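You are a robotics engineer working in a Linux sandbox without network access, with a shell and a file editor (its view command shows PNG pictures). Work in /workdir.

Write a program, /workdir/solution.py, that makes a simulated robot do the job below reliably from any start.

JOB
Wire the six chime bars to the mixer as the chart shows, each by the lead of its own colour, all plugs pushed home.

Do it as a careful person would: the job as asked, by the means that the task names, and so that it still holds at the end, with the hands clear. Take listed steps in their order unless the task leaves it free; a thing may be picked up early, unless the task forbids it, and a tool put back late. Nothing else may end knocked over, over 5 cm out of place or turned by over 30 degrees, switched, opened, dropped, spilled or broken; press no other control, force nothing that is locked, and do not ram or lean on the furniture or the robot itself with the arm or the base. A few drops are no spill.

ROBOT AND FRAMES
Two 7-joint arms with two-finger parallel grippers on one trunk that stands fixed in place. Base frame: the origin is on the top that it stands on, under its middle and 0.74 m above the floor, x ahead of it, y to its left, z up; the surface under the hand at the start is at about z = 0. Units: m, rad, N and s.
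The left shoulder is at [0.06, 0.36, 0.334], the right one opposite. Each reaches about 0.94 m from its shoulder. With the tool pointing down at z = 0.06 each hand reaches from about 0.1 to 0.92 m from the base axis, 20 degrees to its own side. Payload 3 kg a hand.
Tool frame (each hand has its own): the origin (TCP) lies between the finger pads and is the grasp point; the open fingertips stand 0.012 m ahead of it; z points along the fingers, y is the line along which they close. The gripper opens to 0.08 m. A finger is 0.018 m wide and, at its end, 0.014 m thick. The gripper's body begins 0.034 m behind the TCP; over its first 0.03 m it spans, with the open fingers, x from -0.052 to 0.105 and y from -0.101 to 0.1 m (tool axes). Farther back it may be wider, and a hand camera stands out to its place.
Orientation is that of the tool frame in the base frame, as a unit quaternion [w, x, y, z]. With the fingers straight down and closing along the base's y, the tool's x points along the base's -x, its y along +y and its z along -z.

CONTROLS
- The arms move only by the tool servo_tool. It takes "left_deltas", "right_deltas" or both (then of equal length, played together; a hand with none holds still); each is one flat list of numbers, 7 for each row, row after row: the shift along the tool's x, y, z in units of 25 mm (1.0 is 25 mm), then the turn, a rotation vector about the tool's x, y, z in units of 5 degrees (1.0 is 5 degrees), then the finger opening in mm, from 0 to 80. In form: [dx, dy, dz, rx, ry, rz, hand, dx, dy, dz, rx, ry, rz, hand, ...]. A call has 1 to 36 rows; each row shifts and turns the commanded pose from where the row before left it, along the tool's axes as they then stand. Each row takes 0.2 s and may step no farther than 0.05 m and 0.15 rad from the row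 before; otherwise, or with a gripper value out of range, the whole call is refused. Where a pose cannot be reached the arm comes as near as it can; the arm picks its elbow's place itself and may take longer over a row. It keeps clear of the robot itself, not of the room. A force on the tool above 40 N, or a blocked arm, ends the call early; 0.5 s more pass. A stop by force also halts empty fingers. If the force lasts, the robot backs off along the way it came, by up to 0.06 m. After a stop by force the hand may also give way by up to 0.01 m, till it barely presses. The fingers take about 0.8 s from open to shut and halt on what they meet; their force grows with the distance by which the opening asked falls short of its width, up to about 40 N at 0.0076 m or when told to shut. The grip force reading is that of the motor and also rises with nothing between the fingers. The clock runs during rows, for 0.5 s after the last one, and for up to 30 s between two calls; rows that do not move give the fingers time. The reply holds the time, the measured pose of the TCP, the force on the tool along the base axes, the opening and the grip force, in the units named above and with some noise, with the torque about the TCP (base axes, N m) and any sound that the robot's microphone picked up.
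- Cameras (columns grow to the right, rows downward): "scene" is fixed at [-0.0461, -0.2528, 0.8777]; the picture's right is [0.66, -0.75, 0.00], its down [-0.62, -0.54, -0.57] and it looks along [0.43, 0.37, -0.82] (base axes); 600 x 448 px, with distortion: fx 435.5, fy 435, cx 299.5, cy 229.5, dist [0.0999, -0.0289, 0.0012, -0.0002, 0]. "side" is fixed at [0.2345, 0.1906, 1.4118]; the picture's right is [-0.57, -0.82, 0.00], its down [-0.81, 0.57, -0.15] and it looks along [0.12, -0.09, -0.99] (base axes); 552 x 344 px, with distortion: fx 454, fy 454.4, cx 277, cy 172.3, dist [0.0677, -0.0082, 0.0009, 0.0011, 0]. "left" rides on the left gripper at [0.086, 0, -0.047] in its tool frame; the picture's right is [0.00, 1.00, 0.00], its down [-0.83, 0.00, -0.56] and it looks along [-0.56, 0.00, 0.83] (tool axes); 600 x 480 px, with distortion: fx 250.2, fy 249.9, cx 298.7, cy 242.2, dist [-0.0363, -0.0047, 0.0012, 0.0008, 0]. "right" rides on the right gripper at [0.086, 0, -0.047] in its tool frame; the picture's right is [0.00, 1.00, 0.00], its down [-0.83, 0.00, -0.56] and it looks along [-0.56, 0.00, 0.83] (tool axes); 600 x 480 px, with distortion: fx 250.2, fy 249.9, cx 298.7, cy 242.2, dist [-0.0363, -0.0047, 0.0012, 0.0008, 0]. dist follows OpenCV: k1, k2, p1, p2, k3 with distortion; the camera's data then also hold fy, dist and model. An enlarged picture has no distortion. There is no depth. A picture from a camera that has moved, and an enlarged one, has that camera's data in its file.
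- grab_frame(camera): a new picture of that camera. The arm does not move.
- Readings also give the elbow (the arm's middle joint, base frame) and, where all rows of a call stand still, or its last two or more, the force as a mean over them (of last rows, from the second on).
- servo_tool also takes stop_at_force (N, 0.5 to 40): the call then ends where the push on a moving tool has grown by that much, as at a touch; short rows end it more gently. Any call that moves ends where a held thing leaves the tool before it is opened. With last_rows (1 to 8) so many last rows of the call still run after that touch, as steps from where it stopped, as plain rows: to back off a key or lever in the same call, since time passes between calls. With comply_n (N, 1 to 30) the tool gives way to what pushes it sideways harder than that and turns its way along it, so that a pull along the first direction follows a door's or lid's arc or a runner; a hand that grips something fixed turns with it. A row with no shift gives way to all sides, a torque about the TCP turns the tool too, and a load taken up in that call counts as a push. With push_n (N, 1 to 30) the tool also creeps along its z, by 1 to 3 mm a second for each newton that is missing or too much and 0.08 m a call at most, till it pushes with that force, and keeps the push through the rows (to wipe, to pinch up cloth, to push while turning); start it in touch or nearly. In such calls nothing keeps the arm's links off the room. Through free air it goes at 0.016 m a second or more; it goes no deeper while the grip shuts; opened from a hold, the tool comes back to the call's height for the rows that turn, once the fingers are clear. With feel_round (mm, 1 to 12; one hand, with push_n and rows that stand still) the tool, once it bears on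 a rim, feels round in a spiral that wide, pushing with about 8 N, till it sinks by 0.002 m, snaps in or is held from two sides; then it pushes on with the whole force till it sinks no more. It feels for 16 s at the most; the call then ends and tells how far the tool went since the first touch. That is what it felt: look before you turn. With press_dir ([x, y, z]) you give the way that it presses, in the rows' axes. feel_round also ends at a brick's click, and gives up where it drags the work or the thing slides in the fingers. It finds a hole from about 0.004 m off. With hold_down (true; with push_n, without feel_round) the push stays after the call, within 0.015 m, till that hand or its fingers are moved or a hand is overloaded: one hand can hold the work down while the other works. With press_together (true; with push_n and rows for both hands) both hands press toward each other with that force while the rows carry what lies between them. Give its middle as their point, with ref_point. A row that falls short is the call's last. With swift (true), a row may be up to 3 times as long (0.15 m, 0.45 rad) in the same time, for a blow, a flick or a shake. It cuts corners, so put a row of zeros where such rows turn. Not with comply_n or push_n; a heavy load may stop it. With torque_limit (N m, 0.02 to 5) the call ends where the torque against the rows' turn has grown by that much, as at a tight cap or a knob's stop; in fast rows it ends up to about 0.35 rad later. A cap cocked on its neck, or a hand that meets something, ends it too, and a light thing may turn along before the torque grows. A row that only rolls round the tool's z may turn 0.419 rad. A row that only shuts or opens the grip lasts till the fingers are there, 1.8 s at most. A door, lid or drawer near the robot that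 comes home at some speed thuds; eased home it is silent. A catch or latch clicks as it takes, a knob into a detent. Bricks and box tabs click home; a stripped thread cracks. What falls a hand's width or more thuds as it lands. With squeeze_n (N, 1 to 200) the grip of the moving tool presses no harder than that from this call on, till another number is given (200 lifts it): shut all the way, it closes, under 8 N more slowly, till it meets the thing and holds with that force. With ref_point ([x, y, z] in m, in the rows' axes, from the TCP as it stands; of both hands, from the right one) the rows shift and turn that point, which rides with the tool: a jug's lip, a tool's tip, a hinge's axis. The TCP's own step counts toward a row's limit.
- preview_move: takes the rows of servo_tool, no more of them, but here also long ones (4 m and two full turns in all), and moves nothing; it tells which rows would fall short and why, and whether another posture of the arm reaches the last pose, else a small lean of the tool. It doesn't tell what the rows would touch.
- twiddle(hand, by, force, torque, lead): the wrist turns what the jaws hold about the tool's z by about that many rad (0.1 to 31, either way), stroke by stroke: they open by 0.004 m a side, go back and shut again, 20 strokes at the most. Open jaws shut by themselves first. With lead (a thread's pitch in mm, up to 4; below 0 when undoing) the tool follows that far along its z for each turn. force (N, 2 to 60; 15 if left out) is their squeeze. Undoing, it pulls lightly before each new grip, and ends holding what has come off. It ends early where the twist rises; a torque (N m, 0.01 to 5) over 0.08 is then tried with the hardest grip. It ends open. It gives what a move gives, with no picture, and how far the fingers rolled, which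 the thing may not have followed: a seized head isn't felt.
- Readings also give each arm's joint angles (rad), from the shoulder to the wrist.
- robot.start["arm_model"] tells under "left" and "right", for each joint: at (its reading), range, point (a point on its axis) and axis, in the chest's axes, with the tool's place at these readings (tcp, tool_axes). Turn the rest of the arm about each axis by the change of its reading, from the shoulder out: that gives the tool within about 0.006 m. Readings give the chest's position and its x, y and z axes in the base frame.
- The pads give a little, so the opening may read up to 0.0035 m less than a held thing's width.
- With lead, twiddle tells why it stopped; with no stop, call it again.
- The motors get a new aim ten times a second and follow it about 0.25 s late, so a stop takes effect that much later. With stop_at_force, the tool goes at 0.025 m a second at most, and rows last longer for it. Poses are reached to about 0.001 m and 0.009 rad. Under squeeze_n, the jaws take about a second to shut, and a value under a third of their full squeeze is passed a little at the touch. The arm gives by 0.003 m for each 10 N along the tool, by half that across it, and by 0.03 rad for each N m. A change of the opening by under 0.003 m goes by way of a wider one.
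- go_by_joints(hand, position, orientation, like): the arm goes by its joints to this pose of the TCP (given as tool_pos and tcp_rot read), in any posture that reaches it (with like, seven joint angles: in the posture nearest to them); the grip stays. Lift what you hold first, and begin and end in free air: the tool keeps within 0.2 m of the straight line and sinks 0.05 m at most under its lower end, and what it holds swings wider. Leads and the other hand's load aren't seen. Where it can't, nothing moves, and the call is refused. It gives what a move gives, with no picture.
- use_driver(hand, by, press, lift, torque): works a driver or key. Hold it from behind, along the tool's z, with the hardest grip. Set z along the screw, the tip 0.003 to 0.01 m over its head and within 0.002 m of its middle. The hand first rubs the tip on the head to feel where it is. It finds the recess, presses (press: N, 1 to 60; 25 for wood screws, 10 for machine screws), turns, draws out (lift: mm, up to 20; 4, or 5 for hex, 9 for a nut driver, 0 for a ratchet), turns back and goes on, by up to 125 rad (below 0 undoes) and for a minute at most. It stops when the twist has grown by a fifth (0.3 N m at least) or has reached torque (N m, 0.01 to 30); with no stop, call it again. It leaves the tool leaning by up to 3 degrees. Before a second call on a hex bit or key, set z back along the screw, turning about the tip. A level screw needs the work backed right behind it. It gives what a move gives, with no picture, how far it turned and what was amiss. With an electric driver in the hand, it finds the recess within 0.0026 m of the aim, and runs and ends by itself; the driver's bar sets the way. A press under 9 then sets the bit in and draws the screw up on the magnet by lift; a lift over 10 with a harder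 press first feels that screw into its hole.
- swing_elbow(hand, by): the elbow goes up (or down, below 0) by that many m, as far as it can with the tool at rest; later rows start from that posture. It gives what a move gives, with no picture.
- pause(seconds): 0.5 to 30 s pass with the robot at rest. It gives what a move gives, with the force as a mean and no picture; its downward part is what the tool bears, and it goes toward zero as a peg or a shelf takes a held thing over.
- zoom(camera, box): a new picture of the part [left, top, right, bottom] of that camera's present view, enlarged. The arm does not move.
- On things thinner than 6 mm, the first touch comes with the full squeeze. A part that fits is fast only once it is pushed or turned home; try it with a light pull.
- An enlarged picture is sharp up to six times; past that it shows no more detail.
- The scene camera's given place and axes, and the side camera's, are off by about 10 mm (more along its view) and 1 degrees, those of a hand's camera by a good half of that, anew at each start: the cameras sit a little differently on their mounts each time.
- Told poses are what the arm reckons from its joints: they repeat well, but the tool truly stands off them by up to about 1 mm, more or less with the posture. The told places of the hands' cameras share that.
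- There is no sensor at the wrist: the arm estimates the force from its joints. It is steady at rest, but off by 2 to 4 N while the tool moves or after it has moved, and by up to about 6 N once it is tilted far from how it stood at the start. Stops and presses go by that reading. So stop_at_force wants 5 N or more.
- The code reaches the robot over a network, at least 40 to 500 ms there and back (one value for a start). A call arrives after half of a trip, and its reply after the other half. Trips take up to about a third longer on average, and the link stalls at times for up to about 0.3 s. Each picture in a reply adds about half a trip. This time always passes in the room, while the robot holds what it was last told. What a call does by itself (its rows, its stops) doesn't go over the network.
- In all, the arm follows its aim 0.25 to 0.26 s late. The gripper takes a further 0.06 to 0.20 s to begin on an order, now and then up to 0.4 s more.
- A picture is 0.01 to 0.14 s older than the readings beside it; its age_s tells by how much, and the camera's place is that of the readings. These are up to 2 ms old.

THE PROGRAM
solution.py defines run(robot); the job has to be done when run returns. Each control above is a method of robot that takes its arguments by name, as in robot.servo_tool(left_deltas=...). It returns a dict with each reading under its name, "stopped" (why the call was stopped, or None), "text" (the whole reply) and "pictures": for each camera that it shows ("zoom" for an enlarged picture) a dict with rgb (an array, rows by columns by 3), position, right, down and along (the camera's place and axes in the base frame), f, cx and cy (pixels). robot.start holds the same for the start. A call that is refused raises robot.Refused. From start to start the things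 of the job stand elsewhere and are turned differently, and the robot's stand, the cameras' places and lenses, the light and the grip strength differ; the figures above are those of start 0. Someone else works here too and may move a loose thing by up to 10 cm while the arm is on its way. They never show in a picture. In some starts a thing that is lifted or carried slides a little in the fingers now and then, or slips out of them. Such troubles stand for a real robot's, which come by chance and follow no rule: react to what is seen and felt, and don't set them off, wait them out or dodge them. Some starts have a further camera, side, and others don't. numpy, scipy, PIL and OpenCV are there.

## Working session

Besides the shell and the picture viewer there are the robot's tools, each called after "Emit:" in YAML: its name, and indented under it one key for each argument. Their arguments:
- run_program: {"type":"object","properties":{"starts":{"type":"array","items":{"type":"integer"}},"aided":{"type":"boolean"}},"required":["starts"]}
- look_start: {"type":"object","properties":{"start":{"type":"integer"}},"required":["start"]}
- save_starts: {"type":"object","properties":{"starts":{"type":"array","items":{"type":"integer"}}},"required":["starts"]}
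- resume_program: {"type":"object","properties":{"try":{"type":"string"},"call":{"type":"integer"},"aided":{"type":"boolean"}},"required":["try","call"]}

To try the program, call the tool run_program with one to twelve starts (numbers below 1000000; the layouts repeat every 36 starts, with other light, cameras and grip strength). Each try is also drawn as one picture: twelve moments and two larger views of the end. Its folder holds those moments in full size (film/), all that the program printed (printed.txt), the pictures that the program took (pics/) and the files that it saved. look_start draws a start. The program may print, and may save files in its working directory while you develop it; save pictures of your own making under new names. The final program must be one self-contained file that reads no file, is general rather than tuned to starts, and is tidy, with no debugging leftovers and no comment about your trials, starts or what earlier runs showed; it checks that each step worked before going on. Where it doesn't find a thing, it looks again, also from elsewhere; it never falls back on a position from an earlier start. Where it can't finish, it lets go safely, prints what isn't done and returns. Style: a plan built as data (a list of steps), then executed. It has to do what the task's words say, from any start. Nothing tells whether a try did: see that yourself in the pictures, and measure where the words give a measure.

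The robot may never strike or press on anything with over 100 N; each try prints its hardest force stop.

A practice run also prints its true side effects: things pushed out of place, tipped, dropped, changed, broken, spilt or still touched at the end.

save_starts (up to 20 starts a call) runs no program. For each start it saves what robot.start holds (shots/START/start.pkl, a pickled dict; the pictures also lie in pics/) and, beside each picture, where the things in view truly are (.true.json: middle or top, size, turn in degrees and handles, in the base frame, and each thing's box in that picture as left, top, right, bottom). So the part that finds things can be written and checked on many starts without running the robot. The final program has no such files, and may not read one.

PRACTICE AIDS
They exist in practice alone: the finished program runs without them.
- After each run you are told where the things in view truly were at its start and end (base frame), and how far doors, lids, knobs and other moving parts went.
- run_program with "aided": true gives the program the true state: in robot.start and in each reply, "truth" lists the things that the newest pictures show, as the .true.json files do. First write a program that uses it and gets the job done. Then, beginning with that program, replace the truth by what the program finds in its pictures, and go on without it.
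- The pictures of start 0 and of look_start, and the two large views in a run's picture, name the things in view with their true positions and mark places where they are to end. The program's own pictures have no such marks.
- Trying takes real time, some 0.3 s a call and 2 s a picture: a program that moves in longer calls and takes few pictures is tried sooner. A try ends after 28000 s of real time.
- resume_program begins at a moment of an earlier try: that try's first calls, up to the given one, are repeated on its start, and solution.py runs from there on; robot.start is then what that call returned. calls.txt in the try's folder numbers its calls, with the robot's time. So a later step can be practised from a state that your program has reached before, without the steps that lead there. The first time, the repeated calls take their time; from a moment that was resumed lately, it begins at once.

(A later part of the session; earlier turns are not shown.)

Emit:
run_program:
  starts: [36,44,60]
  aided: true

```text
start 36: the program ran to its end; ended at 57 s after 47 calls; force stops 0; side effects: none; picture: runs/007_start36/film.png
truly, at the start (base frame, m): red pickup lead middle [0.438, 0.226, 0.003]; red jack plug middle [0.434, 0.464, 0.007], turned 178.0 degrees; red jack plug middle [0.441, -0.012, 0.007], turned 176.0 degrees; orange pickup lead middle [0.296, 0.224, 0.003]; orange jack plug middle [0.295, 0.462, 0.007], turned 166.0 degrees; orange jack plug middle [0.297, -0.014, 0.007], turned 5.0 degrees; yellow pickup lead middle [0.39, 0.191, 0.003]; yellow jack plug middle [0.388, 0.428, 0.007], turned -179.0 degrees; yellow jack plug middle [0.396, -0.046, 0.007], turned -6.0 degrees; green pickup lead middle [0.369, 0.029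, 0.004]; green jack plug middle [0.304, -0.198, 0.007], turned 167.0 degrees; green jack plug middle [0.42, 0.257, 0.007], turned -2.0 degrees; blue pickup lead middle [0.375, 0.056, 0.004]; blue jack plug middle [0.377, -0.181, 0.007], turned -180.0 degrees; blue jack plug middle [0.365, 0.292, 0.007], turned -2.0 degrees; purple pickup lead middle [0.212, 0.049, 0.003]
truly, at the end (base frame, m): red pickup lead middle [0.438, 0.226, 0.003]; red jack plug middle [0.434, 0.464, 0.007], turned 178.0 degrees; red jack plug middle [0.441, -0.012, 0.007], turned 176.0 degrees; orange pickup lead middle [0.296, 0.224, 0.003]; orange jack plug middle [0.295, 0.462, 0.007], turned 166.0 degrees; orange jack plug middle [0.297, -0.014, 0.007], turned 5.0 degrees; yellow pickup lead middle [0.39, 0.191, 0.003]; yellow jack plug middle [0.388, 0.428, 0.007], turned -179.0 degrees; yellow jack plug middle [0.396, -0.046, 0.007], turned -6.0 degrees; green pickup lead middle [0.369, 0.029, 0.004]; green jack plug middle [0.304, -0.198, 0.007], turned 167.0 degrees; green jack plug middle [0.42, 0.257, 0.007], turned -2.0 degrees; blue pickup lead middle [0.375, 0.056, 0.004]; blue jack plug middle [0.377, -0.181, 0.007], turned -180.0 degrees; blue jack plug middle [0.365, 0.292, 0.007], turned -2.0 degrees; purple pickup lead middle [0.212, 0.049, 0.003]
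right True
left True
(Row(x=np.float64(0.4519999999999998), y=np.float64(0.09200000000000041), yaw=np.float64(0.020000000000000878)), np.float32(0.8625433))
(Row(x=np.float64(0.46099999999999974), y=np.float64(0.0980000000000004), yaw=np.float64(0.010000000000000814)), np.float32(0.82344455))
6
12
Row(x=np.float64(0.4518461647909555), y=np.float64(0.10110452708844385), yaw=np.float64(0.00807246457349037)) 0.0574731688678985
park True
left True 12 Row(x=np.float64(0.458690552465937), y=np.float64(0.10258172603632922), yaw=np.float64(0.007449240115573348)) 0.16 0.05 [ 0.0007  0.0045  0.0135 -0.0039  0.0047  0.004 ]
left True 12 Row(x=np.float64(0.45959168451359933), y=np.float64(0.10093760566578146), yaw=np.float64(0.0003651646405014053)) 0.16 0.07 [ 0.0007  0.0054  0.0148 -0.0051  0.0005  0.0098]
left True 12 Row(x=np.float64(0.45959648475348397), y=np.float64(0.10097270799660162), yaw=np.float64(0.00013585495138748765)) 0.58 0.25 [ 0.0006  0.0051  0.0147 -0.0058  0.0009  0.0102]
True {'red': 1, 'orange': 3, 'yellow': 0, 'green': 5, 'blue': 2, 'purple': 4}
survey True [0.3529 0.3011 0.3487] [ 0.171 -0.592 -0.007  2.552  0.049  1.494  0.157]
park True
park True
right True 12 Row(x=np.float64(0.45960437723318287), y=np.float64(0.10096599710594434), yaw=np.float64(0.0006954072281901028)) 0.59 0.22 [ 0.0019  0.0024  0.0007  0.0074 -0.005   0.0015]
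right True 12 Row(x=np.float64(0.4596531575831123), y=np.float64(0.10037466304345148), yaw=np.float64(0.00014731160930016887)) 1.05 0.48 [ 0.0017  0.0009  0.0002  0.0036 -0.0062  0.0007]
right True 12 Row(x=np.float64(0.4596515469225143), y=np.float64(0.10036098543848779), yaw=np.float64(-0.00014003688408363774)) 1.09 0.44 [ 0.0016  0.0011  0.0003  0.0044 -0.006   0.0013]
True {'red': 1, 'orange': 3, 'yellow': 0, 'green': 5, 'blue': 2, 'purple': 4}
survey True [ 0.3528 -0.0996  0.3489] [ 6.410e-01 -3.320e-01 -2.000e-03  2.347e+00  1.830e-01  1.386e+00
  5.810e-01]
park True
real time 44, in calls 42

start 44: the program ran to its end; ended at 73 s after 47 calls; force stops 1, the hardest at 40 N; side effects: none; picture: runs/007_start44/film.png
truly, at the start (base frame, m): red pickup lead middle [0.499, 0.18, 0.003]; red jack plug middle [0.666, 0.35, 0.007], turned 133.0 degrees; red jack plug middle [0.332, 0.01, 0.007], turned 131.0 degrees; orange pickup lead middle [0.329, 0.362, 0.003]; orange jack plug middle [0.501, 0.527, 0.007], turned 119.0 degrees; orange jack plug middle [0.157, 0.197, 0.007], turned -41.0 degrees; yellow pickup lead middle [0.407, 0.129, 0.003]; yellow jack plug middle [0.577, 0.296, 0.007], turned 132.0 degrees; yellow jack plug middle [0.238, -0.038, 0.007], turned 128.0 degrees; green pickup lead middle [0.351, 0.24, 0.003]; green jack plug middle [0.185, 0.069, 0.007], turned -33.0 degrees; green jack plug middle [0.517, 0.41, 0.007], turned -39.0 degrees; blue pickup lead middle [0.318, 0.086, 0.003]; blue jack plug middle [0.149, -0.082, 0.007], turned -33.0 degrees; blue jack plug middle [0.486, 0.254, 0.007], turned 127.0 degrees; purple pickup lead middle [0.264, 0.243, 0.003]
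truly, at the end (base frame, m): red pickup lead middle [0.499, 0.18, 0.003]; red jack plug middle [0.666, 0.35, 0.007], turned 133.0 degrees; red jack plug middle [0.332, 0.01, 0.007], turned 131.0 degrees; orange pickup lead middle [0.329, 0.362, 0.003]; orange jack plug middle [0.501, 0.527, 0.007], turned 119.0 degrees; orange jack plug middle [0.157, 0.197, 0.007], turned -41.0 degrees; yellow pickup lead middle [0.407, 0.129, 0.003]; yellow jack plug middle [0.577, 0.296, 0.007], turned 132.0 degrees; yellow jack plug middle [0.238, -0.038, 0.007], turned 128.0 degrees; green pickup lead middle [0.351, 0.24, 0.003]; green jack plug middle [0.185, 0.069, 0.007], turned -33.0 degrees; green jack plug middle [0.517, 0.41, 0.007], turned -39.0 degrees; blue pickup lead middle [0.318, 0.086, 0.003]; blue jack plug middle [0.149, -0.082, 0.007], turned -33.0 degrees; blue jack plug middle [0.486, 0.254, 0.007], turned 127.0 degrees; purple pickup lead middle [0.264, 0.243, 0.003]
=np.float64(0.09850819839564257), yaw=np.float64(-0.786451719275179)) 0.23 0.1 [-0.0013  0.0005 -0.0088  0.0097  0.0143 -0.0021]
  # 17 29.9 go_by_joints stops so far: 1, the hardest at 40 N
  # 18 31.3 pause stops so far: 1, the hardest at 40 N
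left True 12 Row(x=np.float64(0.46611740043071964), y=np.float64(0.09850529345432057), yaw=np.float64(-0.7879911066727876)) 0.64 0.25 [-0.0013  0.0002 -0.0088  0.0086  0.0141 -0.0009]
  # 20 34.4 go_by_joints stops so far: 1, the hardest at 40 N
  # 21 35.8 pause stops so far: 1, the hardest at 40 N
True {'red': 1, 'orange': 3, 'yellow': 0, 'green': 5, 'blue': 2, 'purple': 4}
  # 23 38.8 go_by_joints stops so far: 1, the hardest at 40 N
  # 24 40.1 pause stops so far: 1, the hardest at 40 N
survey True [0.5328 0.3161 0.3482] [ 0.171 -0.08  -0.007  2.087 -0.183  1.393 -0.567]
  # 28 44.6 go_by_joints stops so far: 1, the hardest at 40 N
park True
  # 29 45.6 go_by_joints stops so far: 1, the hardest at 40 N
park True
  # 30 48.3 go_by_joints stops so far: 1, the hardest at 40 N
  # 31 49.6 pause stops so far: 1, the hardest at 40 N
right True 12 Row(x=np.float64(0.4661185041237357), y=np.float64(0.09850598941953027), yaw=np.float64(-0.7880445762531035)) 0.64 0.22 [-0.0006  0.0016 -0.0039  0.0018  0.0018  0.0002]
  # 33 52.9 go_by_joints stops so far: 1, the hardest at 40 N
  # 34 54.3 pause stops so far: 1, the hardest at 40 N
right True 12 Row(x=np.float64(0.4663052286074947), y=np.float64(0.09880005728638981), yaw=np.float64(-0.7878575614195693)) 0.81 0.37 [-0.0001  0.003  -0.0035  0.006   0.0013  0.0002]
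  # 36 57.0 go_by_joints stops so far: 1, the hardest at 40 N
  # 37 58.4 pause stops so far: 1, the hardest at 40 N
right True 12 Row(x=np.float64(0.46628617018475244), y=np.float64(0.09882125575821375), yaw=np.float64(-0.7858672570962779)) 0.95 0.41 [-0.0009  0.0021 -0.0036  0.0029  0.0044 -0.0006]
  # 39 61.2 go_by_joints stops so far: 1, the hardest at 40 N
  # 40 62.5 pause stops so far: 1, the hardest at 40 N
True no text at the chart's purple line
  # 42 66.1 go_by_joints stops so far: 1, the hardest at 40 N
  # 43 67.5 pause stops so far: 1, the hardest at 40 N
survey True [0.2488 0.0331 0.3489] [ 1.012 -0.389  0.003  2.464  0.363  1.023  1.614]
  # 47 72.8 go_by_joints the right wrist leant on something, up to 29 N | stops so far: 2, the hardest at 40 N | stopped (right hand): the arm was blocked (hand on something outside); the commanded pose is now the measured one
park False
real time 52, in calls 50

start 60: the program ran to its end; ended at 53 s after 47 calls; force stops 2, the hardest at 40 N; side effects: none; picture: runs/007_start60/film.png
truly, at the start (base frame, m): red pickup lead middle [0.319, -0.198, 0.003]; red jack plug middle [0.317, 0.04, 0.007], turned 178.0 degrees; red jack plug middle [0.321, -0.436, 0.007], turned 175.0 degrees; orange pickup lead middle [0.165, -0.147, 0.003]; orange jack plug middle [0.138, 0.09, 0.007], turned 172.0 degrees; orange jack plug middle [0.192, -0.383, 0.007], turned 11.0 degrees; yellow pickup lead middle [0.39, -0.174, 0.003]; yellow jack plug middle [0.387, 0.064, 0.007], turned 178.0 degrees; yellow jack plug middle [0.393, -0.412, 0.007], turned 174.0 degrees; green pickup lead middle [0.249, -0.16, 0.003]; green jack plug middle [0.283, -0.395, 0.007], turned 16.0 degrees; green jack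 plug middle [0.206, 0.075, 0.007], turned 172.0 degrees; blue pickup lead middle [0.426, -0.284, 0.003]; blue jack plug middle [0.429, -0.522, 0.007], turned 14.0 degrees; blue jack plug middle [0.424, -0.046, 0.007], turned 172.0 degrees; purple pickup lead middle [0.241, -0.317, 0.004]
truly, at the end (base frame, m): red pickup lead middle [0.319, -0.198, 0.003]; red jack plug middle [0.317, 0.04, 0.007], turned 178.0 degrees; red jack plug middle [0.321, -0.436, 0.007], turned 175.0 degrees; orange pickup lead middle [0.165, -0.147, 0.003]; orange jack plug middle [0.138, 0.09, 0.007], turned 172.0 degrees; orange jack plug middle [0.192, -0.383, 0.007], turned 11.0 degrees; yellow pickup lead middle [0.39, -0.174, 0.003]; yellow jack plug middle [0.387, 0.064, 0.007], turned 178.0 degrees; yellow jack plug middle [0.393, -0.412, 0.007], turned 174.0 degrees; green pickup lead middle [0.249, -0.16, 0.003]; green jack plug middle [0.283, -0.395, 0.007], turned 16.0 degrees; green jack plug middle [0.206, 0.075, 0.007], turned 172.0 degrees; blue pickup lead middle [0.426, -0.284, 0.003]; blue jack plug middle [0.429, -0.522, 0.007], turned 14.0 degrees; blue jack plug middle [0.424, -0.046, 0.007], turned 172.0 degrees; purple pickup lead middle [0.241, -0.317, 0.004]
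  0.0039  0.0004  0.0034]
left True 12 Row(x=np.float64(0.45929854477066995), y=np.float64(-0.19973005367499755), yaw=np.float64(-0.0006618982860310138)) 0.33 0.13 [ 0.0017  0.0025 -0.0115  0.0069  0.0016  0.0003]
left True 12 Row(x=np.float64(0.45932145299663896), y=np.float64(-0.1997489334145372), yaw=np.float64(-0.0005544509746182591)) 0.42 0.17 [ 0.0018  0.0027 -0.0116  0.0076  0.0016  0.    ]
True {'red': 1, 'orange': 3, 'yellow': 0, 'green': 5, 'blue': 2, 'purple': 4}
survey True [3.515e-01 2.000e-04 3.486e-01] [ 7.990e-01 -1.360e-01  2.000e-03  2.157e+00  2.290e-01  1.349e+00
  7.210e-01]
  # 28 31.3 go_by_joints stops so far: 1, the hardest at 40 N | stopped (left hand): the force on the tool passed its limit at 40 N (the readings are from after the stop); the commanded pose is now the measured one
park False
  # 29 32.2 go_by_joints stops so far: 2, the hardest at 40 N | stopped (left hand): the force on the tool passed its limit at 40 N (the readings are from after the stop); the commanded pose is now the measured one
park False
  # 30 35.0 go_by_joints stops so far: 2, the hardest at 40 N
  # 31 36.1 pause stops so far: 2, the hardest at 40 N
right True 12 Row(x=np.float64(0.4593296730841953), y=np.float64(-0.19972363871882562), yaw=np.float64(-0.0011697459728236706)) 0.65 0.22 [-0.0006 -0.0045  0.0116  0.0109  0.0014 -0.0059]
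  # 33 39.9 go_by_joints stops so far: 2, the hardest at 40 N
  # 34 41.0 pause stops so far: 2, the hardest at 40 N
right True 12 Row(x=np.float64(0.45984300043457577), y=np.float64(-0.19958469147609292), yaw=np.float64(0.00018478614996468392)) 0.96 0.47 [-0.0018 -0.0044  0.012   0.0102  0.0045 -0.0063]
  # 36 43.0 go_by_joints stops so far: 2, the hardest at 40 N
  # 37 44.1 pause stops so far: 2, the hardest at 40 N
right True 12 Row(x=np.float64(0.4598703138060536), y=np.float64(-0.19958819890679624), yaw=np.float64(-0.00022050324609635815)) 0.98 0.46 [-0.0018 -0.0043  0.0118  0.0103  0.0044 -0.006 ]
  # 39 46.1 go_by_joints stops so far: 2, the hardest at 40 N
  # 40 47.2 pause stops so far: 2, the hardest at 40 N
True {'red': 1, 'orange': 3, 'yellow': 0, 'green': 5, 'blue': 2, 'purple': 4}
  # 42 49.5 go_by_joints stops so far: 2, the hardest at 40 N
  # 43 50.6 pause stops so far: 2, the hardest at 40 N
survey True [ 0.3523 -0.3993  0.3489] [-1.130e-01 -6.060e-01  2.000e-03  2.562e+00 -3.300e-02  1.497e+00
 -1.050e-01]
  # 47 53.1 go_by_joints stops so far: 2, the hardest at 40 N
park True
real time 43, in calls 41
```

```bash
cd /workdir && ls && ls runs && cat src/a_head.py src/b_view.py
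```

```text
cal1.py
exp
mont.py
pics
runs
shots
solution.py
src
start0
view
vis.py
003_start8
004_start0
005_start0
006_start0
007_start36
007_start44
007_start60
"""Wire six chime bars to the mixer as the chart shows, each by the lead of its own colour.

The hand cameras find the row of bars, calibrate themselves on the mixer and read the chart.
Leads that lie too near the row for the hand are raked out; then each plug is picked up,
measured in the fingers, pushed into its socket and checked.
"""
from dataclasses import dataclass

import cv2
import numpy as np
from scipy import ndimage
from scipy.optimize import least_squares, linear_sum_assignment
from scipy.spatial.transform import Rotation

HANDS = ("left", "right")
COLOURS = ("red", "orange", "yellow", "green", "blue", "purple")
HUES = np.array([0.0, 27.0, 51.0, 125.0, 220.0, 272.0])
UP = np.array([0.0, 0.0, 1.0])

# The row, in its own frame: u into the sockets, v to the left, z up from the table.
SOCKET_Z, SOCKET_RING = 0.035, 0.0042
INPUT_V = (2.5 - np.arange(6)) * 0.035
BAR_V = np.array([0.32, 0.25, 0.18, -0.18, -0.25, -0.32])
BAR_HALF, MIXER_HALF, ROW_HALF = 0.023, 0.1175, 0.343
ROW_TOP, ROW_DEPTH = 0.064, 0.18
LAMP_U, LAMP_RADIUS = 0.0508, 0.0037

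# A lead.
BARREL_LENGTH, BARREL_RADIUS = 0.035, 0.007
PIN_LENGTH, RELIEF_LENGTH = 0.030, 0.009
CABLE_LENGTH, CABLE_RADIUS = 0.41, 0.0023

# The hand, in its tool frame.
CAMERA_AT = np.array([0.086, 0.0, -0.0465])
CAMERA_AXES = np.array([[0.0, 1.0, 0.0], [-0.827, 0.0, -0.562], [-0.562, 0.0, 0.827]])
FINGERTIP, FINGER_HALF_WIDTH, FINGER_THICK = 0.012, 0.009, 0.014


class Setback(Exception):
    """A step did not work out."""


# ---------------------------------------------------------------- geometry

def unit(v):
    return np.asarray(v, float) / np.linalg.norm(v)


def wrap(angle):
    return (angle + np.pi) % (2 * np.pi) - np.pi


def heading(yaw):
    return np.array([np.cos(yaw), np.sin(yaw), 0.0])


def turn(vector):
    return Rotation.from_rotvec(vector).as_matrix()


def attitude(yaw, pitch=0.0):
    """Tool axes with the fingers down, the camera looking along yaw, the fingertips swung ahead by pitch."""
    return turn([0, 0, yaw]) @ turn([0, -pitch, 0]) @ np.diag([-1.0, 1.0, -1.0])


def plane_points(origin, right, down, columns, rows, step):
    a = np.arange(columns[0], columns[1] + step / 2, step)
    b = np.arange(rows[0], rows[1] + step / 2, step)
    return np.asarray(origin) + a[None, :, None] * np.asarray(right) + b[:, None, None] * np.asarray(down)


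@dataclass
class Row:
    """Where the row stands: the middle of the mixer's front, and the way the sockets lead."""
    x: float
    y: float
    yaw: float

    @property
    def axes(self):
        return turn([0, 0, self.yaw])

    def to_base(self, u, v, z):
        return np.stack(np.broadcast_arrays(u, v, z), -1) @ self.axes.T + [self.x, self.y, 0]

    def to_row(self, points):
        return (np.asarray(points) - [self.x, self.y, 0]) @ self.axes


# ---------------------------------------------------------------- pictures

class View:
    """A picture with its camera; mount is the camera's offset (shift, turn) from its told place."""

    def __init__(self, picture, hand, mount):
        self.rgb, self.hand = picture["rgb"], hand
        self.told_at = np.array(picture["position"], float)
        left, _, right = np.linalg.svd(np.array([picture[k] for k in ("right", "down", "along")], float))
        self.told_axes = left @ right
        self.focal = np.array([picture["f"], picture.get("fy", picture["f"])], float)
        self.centre = np.array([picture["cx"], picture["cy"]], float)
        self.dist = np.array(picture.get("dist", np.zeros(5)), float)
        self.remount(mount)

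    def remount(self, mount):
        self.at = self.told_at + mount[:3] @ self.told_axes
        self.axes = turn(mount[3:]).T @ self.told_axes

    def project(self, points):
        local = (np.asarray(points) - self.at) @ self.axes.T
        depth = np.maximum(local[..., 2], 1e-3)
        x, y = local[..., 0] / depth, local[..., 1] / depth
        k1, k2, p1, p2, k3 = self.dist
        r = np.minimum(x * x + y * y, 4.0)
        gain = 1 + r * (k1 + r * (k2 + r * k3))
        bent = [x * gain + 2 * p1 * x * y + p2 * (r + 2 * x * x), y * gain + p1 * (r + 2 * y * y) + 2 * p2 * x * y]
        return np.stack(bent, -1) * self.focal + self.centre

    def rays(self, pixels):
        flat = (np.asarray(pixels, float).reshape(-1, 1, 2) - self.centre) / self.focal
        flat = cv2.undistortPoints(flat, np.eye(3), self.dist).reshape(-1, 2)
        return np.c_[flat, np.ones(len(flat))] @ self.axes

    def on_plane(self, pixels, point, normal):
        rays = self.rays(pixels)
        return self.at + rays * (np.dot(point - self.at, normal) / (rays @ normal))[:, None]

    def shows(self, points, margin=2):
        pixels = self.project(points)
        return np.all((pixels >= margin) & (pixels < np.array(self.rgb.shape[1::-1]) - 1 - margin), axis=-1)

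    def sample(self, points, image=None, how=cv2.INTER_LINEAR):
        """The picture (or a map of its size) at a grid of points of the room."""
        pixels = np.clip(self.project(points), -9, 9999).astype(np.float32)
        return cv2.remap(self.rgb if image is None else image, pixels[..., 0], pixels[..., 1], how)


def white_gain(pixels):
    """Channel gains that give the plain table in these pixels a standard pale tint."""
    pixels = pixels.reshape(-1, 3).astype(np.float32)
    top = pixels.max(1)
    plain = pixels[(pixels.min(1) > 0.55 * top) & (top > 0.6 * np.median(top)) & (top < 250)]
    table = np.median(plain if len(plain) > 100 else pixels, axis=0) + 1
    return (np.array([0.72, 0.70, 0.61]) / table).astype(np.float32)


def paint_labels(rgb, gain):
    """For each pixel the index of the lead colour that it shows, or -1."""
    hsv = cv2.cvtColor(cv2.GaussianBlur(rgb.astype(np.float32) * gain, (0, 0), 0.6), cv2.COLOR_RGB2HSV)
    hue, saturation, value = hsv[..., 0], hsv[..., 1], hsv[..., 2]
    off = np.abs((hue[..., None] - HUES.astype(np.float32) + 180) % 360 - 180)
    label = off.argmin(-1)
    least = np.array([0.50, 0.55, 0.52, 0.35, 0.45, 0.40])[label]
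    vivid = (saturation > least) & (saturation * value > 0.11) & (off.min(-1) < 32)
    return np.where(vivid, label, -1).astype(np.int8)


def best_peak(scores):
    """Sub-pixel (column, row) and height of the highest inner peak of a map."""
    inner = scores[1:-1, 1:-1]
    j, i = np.add(np.unravel_index(inner.argmax(), inner.shape), 1)

    def vertex(a, b, c):
        return float(np.clip(0.5 * (a - c) / min(a - 2 * b + c, -1e-9), -1, 1))

    return np.array([i + vertex(*scores[j, i - 1:i + 2]), j + vertex(*scores[j - 1:j + 2, i])]), scores[j, i]


def mark_scores(view, points, step, kind):
    """How well a round mark fits at each point of a grid: a mixer lamp, or a socket's bright ring."""
    image = view.sample(points).astype(np.float32)
    n = int(round(0.006 / step))
    radius = np.hypot(*np.mgrid[-n:n + 1, -n:n + 1]) * step
    if kind == "lamp":
        signal = image[..., 1] - (image[..., 0] + image[..., 2]) / 2
        pattern = 1 / (1 + np.exp((radius - LAMP_RADIUS) / 0.0004))
    elif kind == "ring":
        signal = image.mean(2)
        pattern = np.exp(-((radius - SOCKET_RING) / 0.0006) ** 2)
    else:
        signal = image.max(2) - image.min(2)
        pattern = 1 / (1 + np.exp((SOCKET_RING + 0.0003 - radius) / 0.0004))
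    scores = cv2.matchTemplate(signal, pattern.astype(np.float32), cv2.TM_CCOEFF_NORMED)
    return np.pad(np.nan_to_num(scores), n)


def find_mark(view, near, right, down, kind, reach):
    """The point of a plane, within reach of near, at which the view shows that mark; or None."""
    step, half = 0.00025, reach + 0.0065
    points = plane_points(near, right, down, (-half, half), (-half, half), step)
    (i, j), score = best_peak(mark_scores(view, points, step, kind))
    found = points[0, 0] + step * (i * right + j * down)
    return found if score > 0.55 and view.shows(found, 8) else None
```

```bash
cd /workdir && cat src/c_arm.py src/d_row.py
```

```text
# ---------------------------------------------------------------- arms

class Chain:
    """Kinematics of one arm."""

    def __init__(self, model, chest_at, chest_axes):
        frame = np.array(chest_axes, float).T
        self.rest = np.array(model["at"], float)
        self.low, self.high = np.array(model["range"], float).T
        self.points = np.array(model["point"]) @ frame.T + chest_at
        self.spins = np.array([unit(a) for a in model["axis"]]) @ frame.T
        self.tcp = frame @ model["tcp"] + chest_at
        self.tool = frame @ np.array(model["tool_axes"], float).T

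    def forward(self, joints):
        """Tool position and axes, and a point and the direction of each joint's axis."""
        steps = Rotation.from_rotvec(self.spins * (joints - self.rest)[:, None]).as_matrix()
        axes, shift, points, spins = np.eye(3), np.zeros(3), [], []
        for point, spin, step in zip(self.points, self.spins, steps):
            points.append(axes @ point + shift)
            spins.append(axes @ spin)
            shift = shift + axes @ (point - step @ point)
            axes = axes @ step
        return axes @ self.tcp + shift, axes @ self.tool, np.array(points), np.array(spins)

    def solve(self, position, axes, margin=0.05):
        """Joint angles with the elbow up that reach a pose clear of their limits; or None."""
        offset = position - self.points[0]
        azimuth = np.arctan2(offset[1], offset[0])
        sign = np.sign(self.spins[0, 2])
        twist = sign * (azimuth - np.arctan2(-axes[1, 0], -axes[0, 0]))
        middle = (self.low[6] + self.high[6]) / 2
        liked = np.array([sign * azimuth, 0.0, 0.0, 2.2, 0.0, 1.0, middle + wrap(twist - middle)])
        low, high = self.low + margin, self.high - margin
        joints = np.clip(liked, low, high)
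        for count in range(60):
            at, now, points, spins = self.forward(joints)
            error = np.r_[position - at, 0.3 * Rotation.from_matrix(axes @ now.T).as_rotvec()]
            if np.abs(error).max() < 3e-4:
                return joints if abs(joints[2]) < 1.3 and abs(joints[4]) < 2.0 else None
            jacobian = np.r_[np.cross(spins, at - points).T, 0.3 * spins.T]
            weight = np.array([1.0, 1.0, 0.3, 1.0, 1.0, 1.0, 1.0])
            for _ in range(2):
                step = weight * (jacobian.T @ np.linalg.solve(jacobian * weight @ jacobian.T + 1e-4 * np.eye(6), error))
                weight = np.where(((joints <= low) & (step < 0)) | ((joints >= high) & (step > 0)), 0.0, weight)
            joints = np.clip(joints + step * min(1.0, 0.4 / (np.abs(step).max() + 1e-12)), low, high)
        return None


class Rig:
    """The robot: its moves and its hand cameras."""

    def __init__(self, robot):
        self.robot, self.reading = robot, robot.start
        start = robot.start
        self.chain = {h: Chain(start["arm_model"][h], np.array(start["chest position"]), start["chest axes"])
                      for h in HANDS}
        self.lens = {h: start["pictures"][h] for h in HANDS}
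        self.aim = {h: self.pose(h) for h in HANDS}
        self.opening = {h: min(80.0, 1000 * start[h + "_grip_width"]) for h in HANDS}
        self.mount = {h: np.zeros(6) for h in HANDS}
        self.gain = {h: white_gain(start["pictures"][h]["rgb"]) for h in HANDS}

    def pose(self, hand):
        w, x, y, z = self.reading[hand + "_tcp_rot"]
        return np.array(self.reading[hand + "_tool_pos"], float), Rotation.from_quat([x, y, z, w]).as_matrix()

    def joints(self, hand):
        return np.array(self.reading[hand + "_joint angles"], float)

    def width(self, hand):
        return self.reading[hand + "_grip_width"]

    def force(self, hand):
        return np.array(self.reading[hand + "_wrist_force"], float)

    def rows(self, hand, way, stride, swing):
        at, axes = self.aim[hand]
        rows = []
        for goal, goal_axes in way:
            spin = Rotation.from_matrix(axes.T @ goal_axes).as_rotvec()
            count = max(1, int(np.ceil(max(np.linalg.norm(goal - at) / stride, np.linalg.norm(spin) / swing))))
            for _ in range(count):
                rows.append([*(axes.T @ (goal - at) / count / 0.025), *(np.degrees(spin / count) / 5), self.opening[hand]])
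                axes = axes @ turn(spin / count)
            at = goal
        return rows

    def play(self, hand, rows, **options):
        for first in range(0, len(rows), 36):
            flat = [float(value) for row in rows[first:first + 36] for value in row]
            try:
                self.reading = self.robot.servo_tool(**{hand + "_deltas": flat}, **options)
            except self.robot.Refused as refusal:
                raise Setback(f"a move of the {hand} hand was refused: {refusal}")
            if self.reading["stopped"]:
                self.aim[hand] = self.pose(hand)
                return False
        return True

    def move(self, hand, *way, stride=0.04, swing=0.13, opening=None, rest=0, **options):
        """Straight lines through the poses of way; tells whether the hand got to the last."""
        if opening is not None:
            self.opening[hand] = opening
        still = [[0] * 6 + [self.opening[hand]]] * rest
        if not self.play(hand, self.rows(hand, way, stride, swing) + still, **options):
            return False
        if way:
            self.aim[hand] = way[-1]
        (at, axes), (goal, goal_axes) = self.pose(hand), self.aim[hand]
        if np.linalg.norm(at - goal) > 0.008 or Rotation.from_matrix(axes.T @ goal_axes).magnitude() > 0.06:
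            self.aim[hand] = at, axes
            return False
        return True

    def grip(self, hand, opening):
        self.move(hand, opening=opening, rest=1)

    def swing_to(self, hand, position, axes):
        """Go to a pose through free air by the joints, in a posture with the elbow up."""
        joints = self.chain[hand].solve(position, axes)
        if joints is None:
            return False
        x, y, z, w = Rotation.from_matrix(axes).as_quat()
        try:
            self.reading = self.robot.go_by_joints(hand=hand, position=position.tolist(),
                                                   orientation=[float(k) for k in (w, x, y, z)], like=joints.tolist())
        except self.robot.Refused:
            return False
        arrived = not self.reading["stopped"] and np.linalg.norm(self.pose(hand)[0] - position) < 0.008
        self.aim[hand] = (position, axes) if arrived else self.pose(hand)
        return arrived

    def settle(self, seconds=0.5):
        self.reading = self.robot.pause(seconds=seconds)

    def look(self, hand):
        return View(self.robot.grab_frame(camera=hand)["pictures"][hand], hand, self.mount[hand])

    def camera(self, hand, pose=None):
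        """What the hand's camera would see from a pose, without taking a picture."""
        at, axes = pose or self.pose(hand)
        right, down, along = CAMERA_AXES @ axes.T
        told = dict(self.lens[hand], position=at + axes @ CAMERA_AT, right=right, down=down, along=along)
        return View(told, hand, self.mount[hand])

    def zoom(self, hand, points, margin=8):
        """An enlarged picture of the part of the hand's view that holds these points."""
        camera = self.camera(hand)
        size = np.array(camera.rgb.shape[1::-1])
        pixels = camera.project(np.reshape(points, (-1, 3)))
        low, high = np.clip(pixels.min(0) - margin, 0, size), np.clip(pixels.max(0) + margin, 0, size)
        half = size / 2 * np.clip(((high - low) / size).max(), 1 / 6, 0.98)
        middle = np.clip((low + high) / 2, half, size - half)
        box = [int(round(k)) for k in (*(middle - half), *(middle + half))]
        return View(self.robot.zoom(camera=hand, box=box)["pictures"]["zoom"], hand, self.mount[hand])


def view_pose(target, distance, yaw, elevation, above=8.0):
    """Tool pose whose camera looks down at target by elevation degrees, and shows it clear of the fingers."""
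    axes = attitude(yaw, np.radians(56 - elevation + above))
    sight = np.cos(np.radians(elevation)) * heading(yaw) - np.sin(np.radians(elevation)) * UP
    return target - distance * sight - axes @ CAMERA_AT, axes


# ---------------------------------------------------------------- the row and the chart

def search_row(view, gain):
    """The row's place from the colours of its bars and its dark mixer, and how well it fits (0 to 1)."""
    labels = paint_labels(view.rgb, gain)
    dark = ((view.rgb * gain).max(2) < 0.42) & (labels < 0)
    maps = np.stack([labels == k for k in range(6)] + [dark, ~dark & (labels < 0)]).astype(np.float32)
    model = [(u, v + side * across, z, k) for k, v in enumerate(BAR_V) for side in (-1, 1)
             for u, across, z in ((0, 0.012, 0.03), (0, 0.012, 0.048), (0.07, 0.02, 0.055))]
    model += [(u, v, ROW_TOP, 6) for u in (0.036, 0.066) for v in (-0.105, -0.07, 0, 0.07, 0.105)]
    model += [(0.004, v, 0, 7) for v in (-0.137, 0.137)] + [(0.115, v, ROW_TOP, 7) for v in (-0.04, 0, 0.04)]
    model = np.array(model)
    height, width = labels.shape
    best, fit = np.array([0.45, 0.0, 0.0]), 0.0
    for reach, step, blur in (((0.22, 0.4, 1.1), (0.015, 0.015, 0.06), 4.0), ((0.03, 0.03, 0.1), (0.003, 0.003, 0.01), 1.2)):
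        soft = ndimage.gaussian_filter(maps, (0, blur, blur))
        xs, ys, yaws = (b + np.arange(-r, r + s / 2, s) for b, r, s in zip(best, reach, step))
        origins = np.stack(np.meshgrid(xs, ys, [0.0]), -1).reshape(-1, 1, 3)
        fit = 0.0
        for yaw in yaws:
            pixels = view.project(origins + model[:, :3] @ turn([0, 0, yaw]).T).round().astype(int)
            i, j = pixels[..., 0].clip(0, width - 1), pixels[..., 1].clip(0, height - 1)
            inside = (i == pixels[..., 0]) & (j == pixels[..., 1])
            score = (soft[model[:, 3].astype(int), j, i] * inside).mean(1)
            if score.max() > fit:
                best, fit = np.r_[origins[score.argmax(), 0, :2], yaw], score.max()
    return Row(*best), fit


def mixer_marks(row):
    return {"lamp": row.to_base(LAMP_U, INPUT_V, ROW_TOP), "ring": row.to_base(0.0, INPUT_V, SOCKET_Z)}


def mixer_corners(row):
    return row.to_base(*np.meshgrid([-0.015, 0.085], [-0.125, 0.125], [0.015, ROW_TOP]))


def sight_marks(view, row):
    """The pixels of the mixer's lamps and socket rings, as (view, kind, index, pixel)."""
    ahead, left = row.axes[:, 0], row.axes[:, 1]
    sightings = []
    for kind, down in (("lamp", ahead), ("ring", UP)):
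        marks = mixer_marks(row)[kind]
        if abs(unit(marks.mean(0) - view.at) @ np.cross(left, down)) < 0.4:
            continue
        step, reach = 0.0005, 0.024
        points = plane_points(marks.mean(0), left, down, (-0.135, 0.135), (-0.04, 0.04), step)
        scores = ndimage.maximum_filter(mark_scores(view, points, step, kind), 7)
        n, best = int(reach / step), (0.0, None)
        for slant in np.arange(-0.08, 0.081, 0.02):
            for scale in (0.94, 0.97, 1.0, 1.03, 1.06):
                offsets = np.c_[INPUT_V * scale, INPUT_V * slant]
                cells = ((offsets + [0.135, 0.04]) / step).round().astype(int)
                total = sum(scores[j - n:j + n + 1, i - n:i + n + 1] for i, j in cells) / 6
                shift, score = best_peak(total)
                if score > best[0]:
                    best = score, offsets + (shift - n) * step
        if best[0] < 0.5:
            continue
        for index, (across, along) in enumerate(best[1]):
            found = find_mark(view, marks.mean(0) + across * left + along * down, left, down, kind, 0.004)
            if found is not None:
                sightings.append((view, kind, index, view.project(found)))
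    return sightings


def fit_cameras(sightings, row, mounts):
    """The row's place and both cameras' mounts that explain the sightings, and the sightings' errors."""
    views = list({id(s[0]): s[0] for s in sightings}.values())

    def errors(x):
        marks = mixer_marks(Row(*x[:3]))
        for view in views:
            view.remount(x[3:9] if view.hand == "left" else x[9:])
        return np.array([view.project(marks[kind][index]) - pixel for view, kind, index, pixel in sightings])

    spread = np.tile([0.007] * 3 + [0.01] * 3, 2)
    start = np.r_[row.x, row.y, row.yaw, mounts["left"], mounts["right"]]
    x = least_squares(lambda x: np.r_[errors(x).ravel(), 0.5 * x[3:] / spread], start, x_scale=0.01, loss="soft_l1").x
    return Row(*x[:3]), {"left": x[3:9], "right": x[9:]}, np.linalg.norm(errors(x), axis=1)


def glyph(ink):
    """A figure cut out of its picture, stretched to a standard size and normalised."""
    rows, columns = np.nonzero(ink > 0.5)
    cut = ink[rows.min():rows.max() + 1, columns.min():columns.max() + 1].astype(np.float32)
    shape = cv2.GaussianBlur(cv2.resize(cut, (24, 32), interpolation=cv2.INTER_AREA), (0, 0), 1.0).ravel()
    return unit(shape - shape.mean() + 1e-9)


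def mixer_figures(view, row):
    """The figures 1 to 6 that are printed over the mixer's inputs."""
    figures = []
    for v in INPUT_V:
        points = plane_points(row.to_base(0, v, 0.0535), -row.axes[:, 1], -UP, (-0.011, 0.011), (-0.0088, 0.011), 0.00025)
        grey = view.sample(points).min(2).astype(np.float32)
        low, high = np.percentile(grey, [30, 95])
        ink = np.clip((grey - low) / max(high - low, 1.0), 0, 1)
        parts, count = ndimage.label(ink > 0.5)
        if not count:
            raise Setback("the mixer's figures can't be seen")
        largest = parts == 1 + np.bincount(parts.ravel())[1:].argmax()
        figures.append(glyph(ink * ndimage.binary_dilation(largest, iterations=2)))
    return np.array(figures)


def chart_points(row, step):
    """A grid on a plane that leans behind the mixer as the chart does."""
    up_the_board = row.axes @ [np.sin(0.35), 0, np.cos(0.35)]
    return plane_points(row.to_base(0.15, 0, 0.08), -row.axes[:, 1], -up_the_board, (-0.26, 0.26), (-0.3, 0.02), step)


def read_chart(view, gain, row, figures):
    """For each colour the mixer input (0 to 5) that its line on the chart leads to."""
    image = view.sample(chart_points(row, 0.0005))
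    labels = paint_labels(image, gain)
    grey = image.max(2).astype(np.float32)
    paper = cv2.morphologyEx(grey, cv2.MORPH_CLOSE, np.ones((31, 31), np.uint8))
    ink = np.clip((paper - grey) / (0.7 * paper + 1), 0, 1) * (labels < 0)
    _, parts, boxes, _ = cv2.connectedComponentsWithStats((ink > 0.5).astype(np.uint8))
    fits = []
    for k, colour in enumerate(COLOURS):
        count, tags, stats, _ = cv2.connectedComponentsWithStats((labels == k).astype(np.uint8))
        if count < 2:
            raise Setback(f"no {colour} line on the chart")
        rows, columns = np.nonzero(tags == 1 + (stats[1:, 2] * (stats[1:, 4] > 2000)).argmax())
        edge, level = columns.max(), np.median(rows[columns > columns.max() - 30])
        last = None
        for part in np.argsort(boxes[:, 0]):
            x, y, w, h, _ = boxes[part]
            if 22 < h < 80 and w < 3 * h and edge - 3 <= x < edge + (120 if last is None else 45) and abs(y + h / 2 - level) < h / 3:
                last, edge, level = part, x + w, y + h / 2
        if last is None:
            raise Setback(f"no text at the chart's {colour} line")
        fits.append(figures @ glyph(ink * ndimage.binary_dilation(parts == last, iterations=2)))
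    fits = np.array(fits)
    inputs = linear_sum_assignment(-fits)[1]
    if fits[np.arange(6), inputs].min() < 0.6 or np.any(fits.argmax(1) != inputs):
        raise Setback("the chart's figures are unclear")
    return dict(zip(COLOURS, inputs.tolist()))
```

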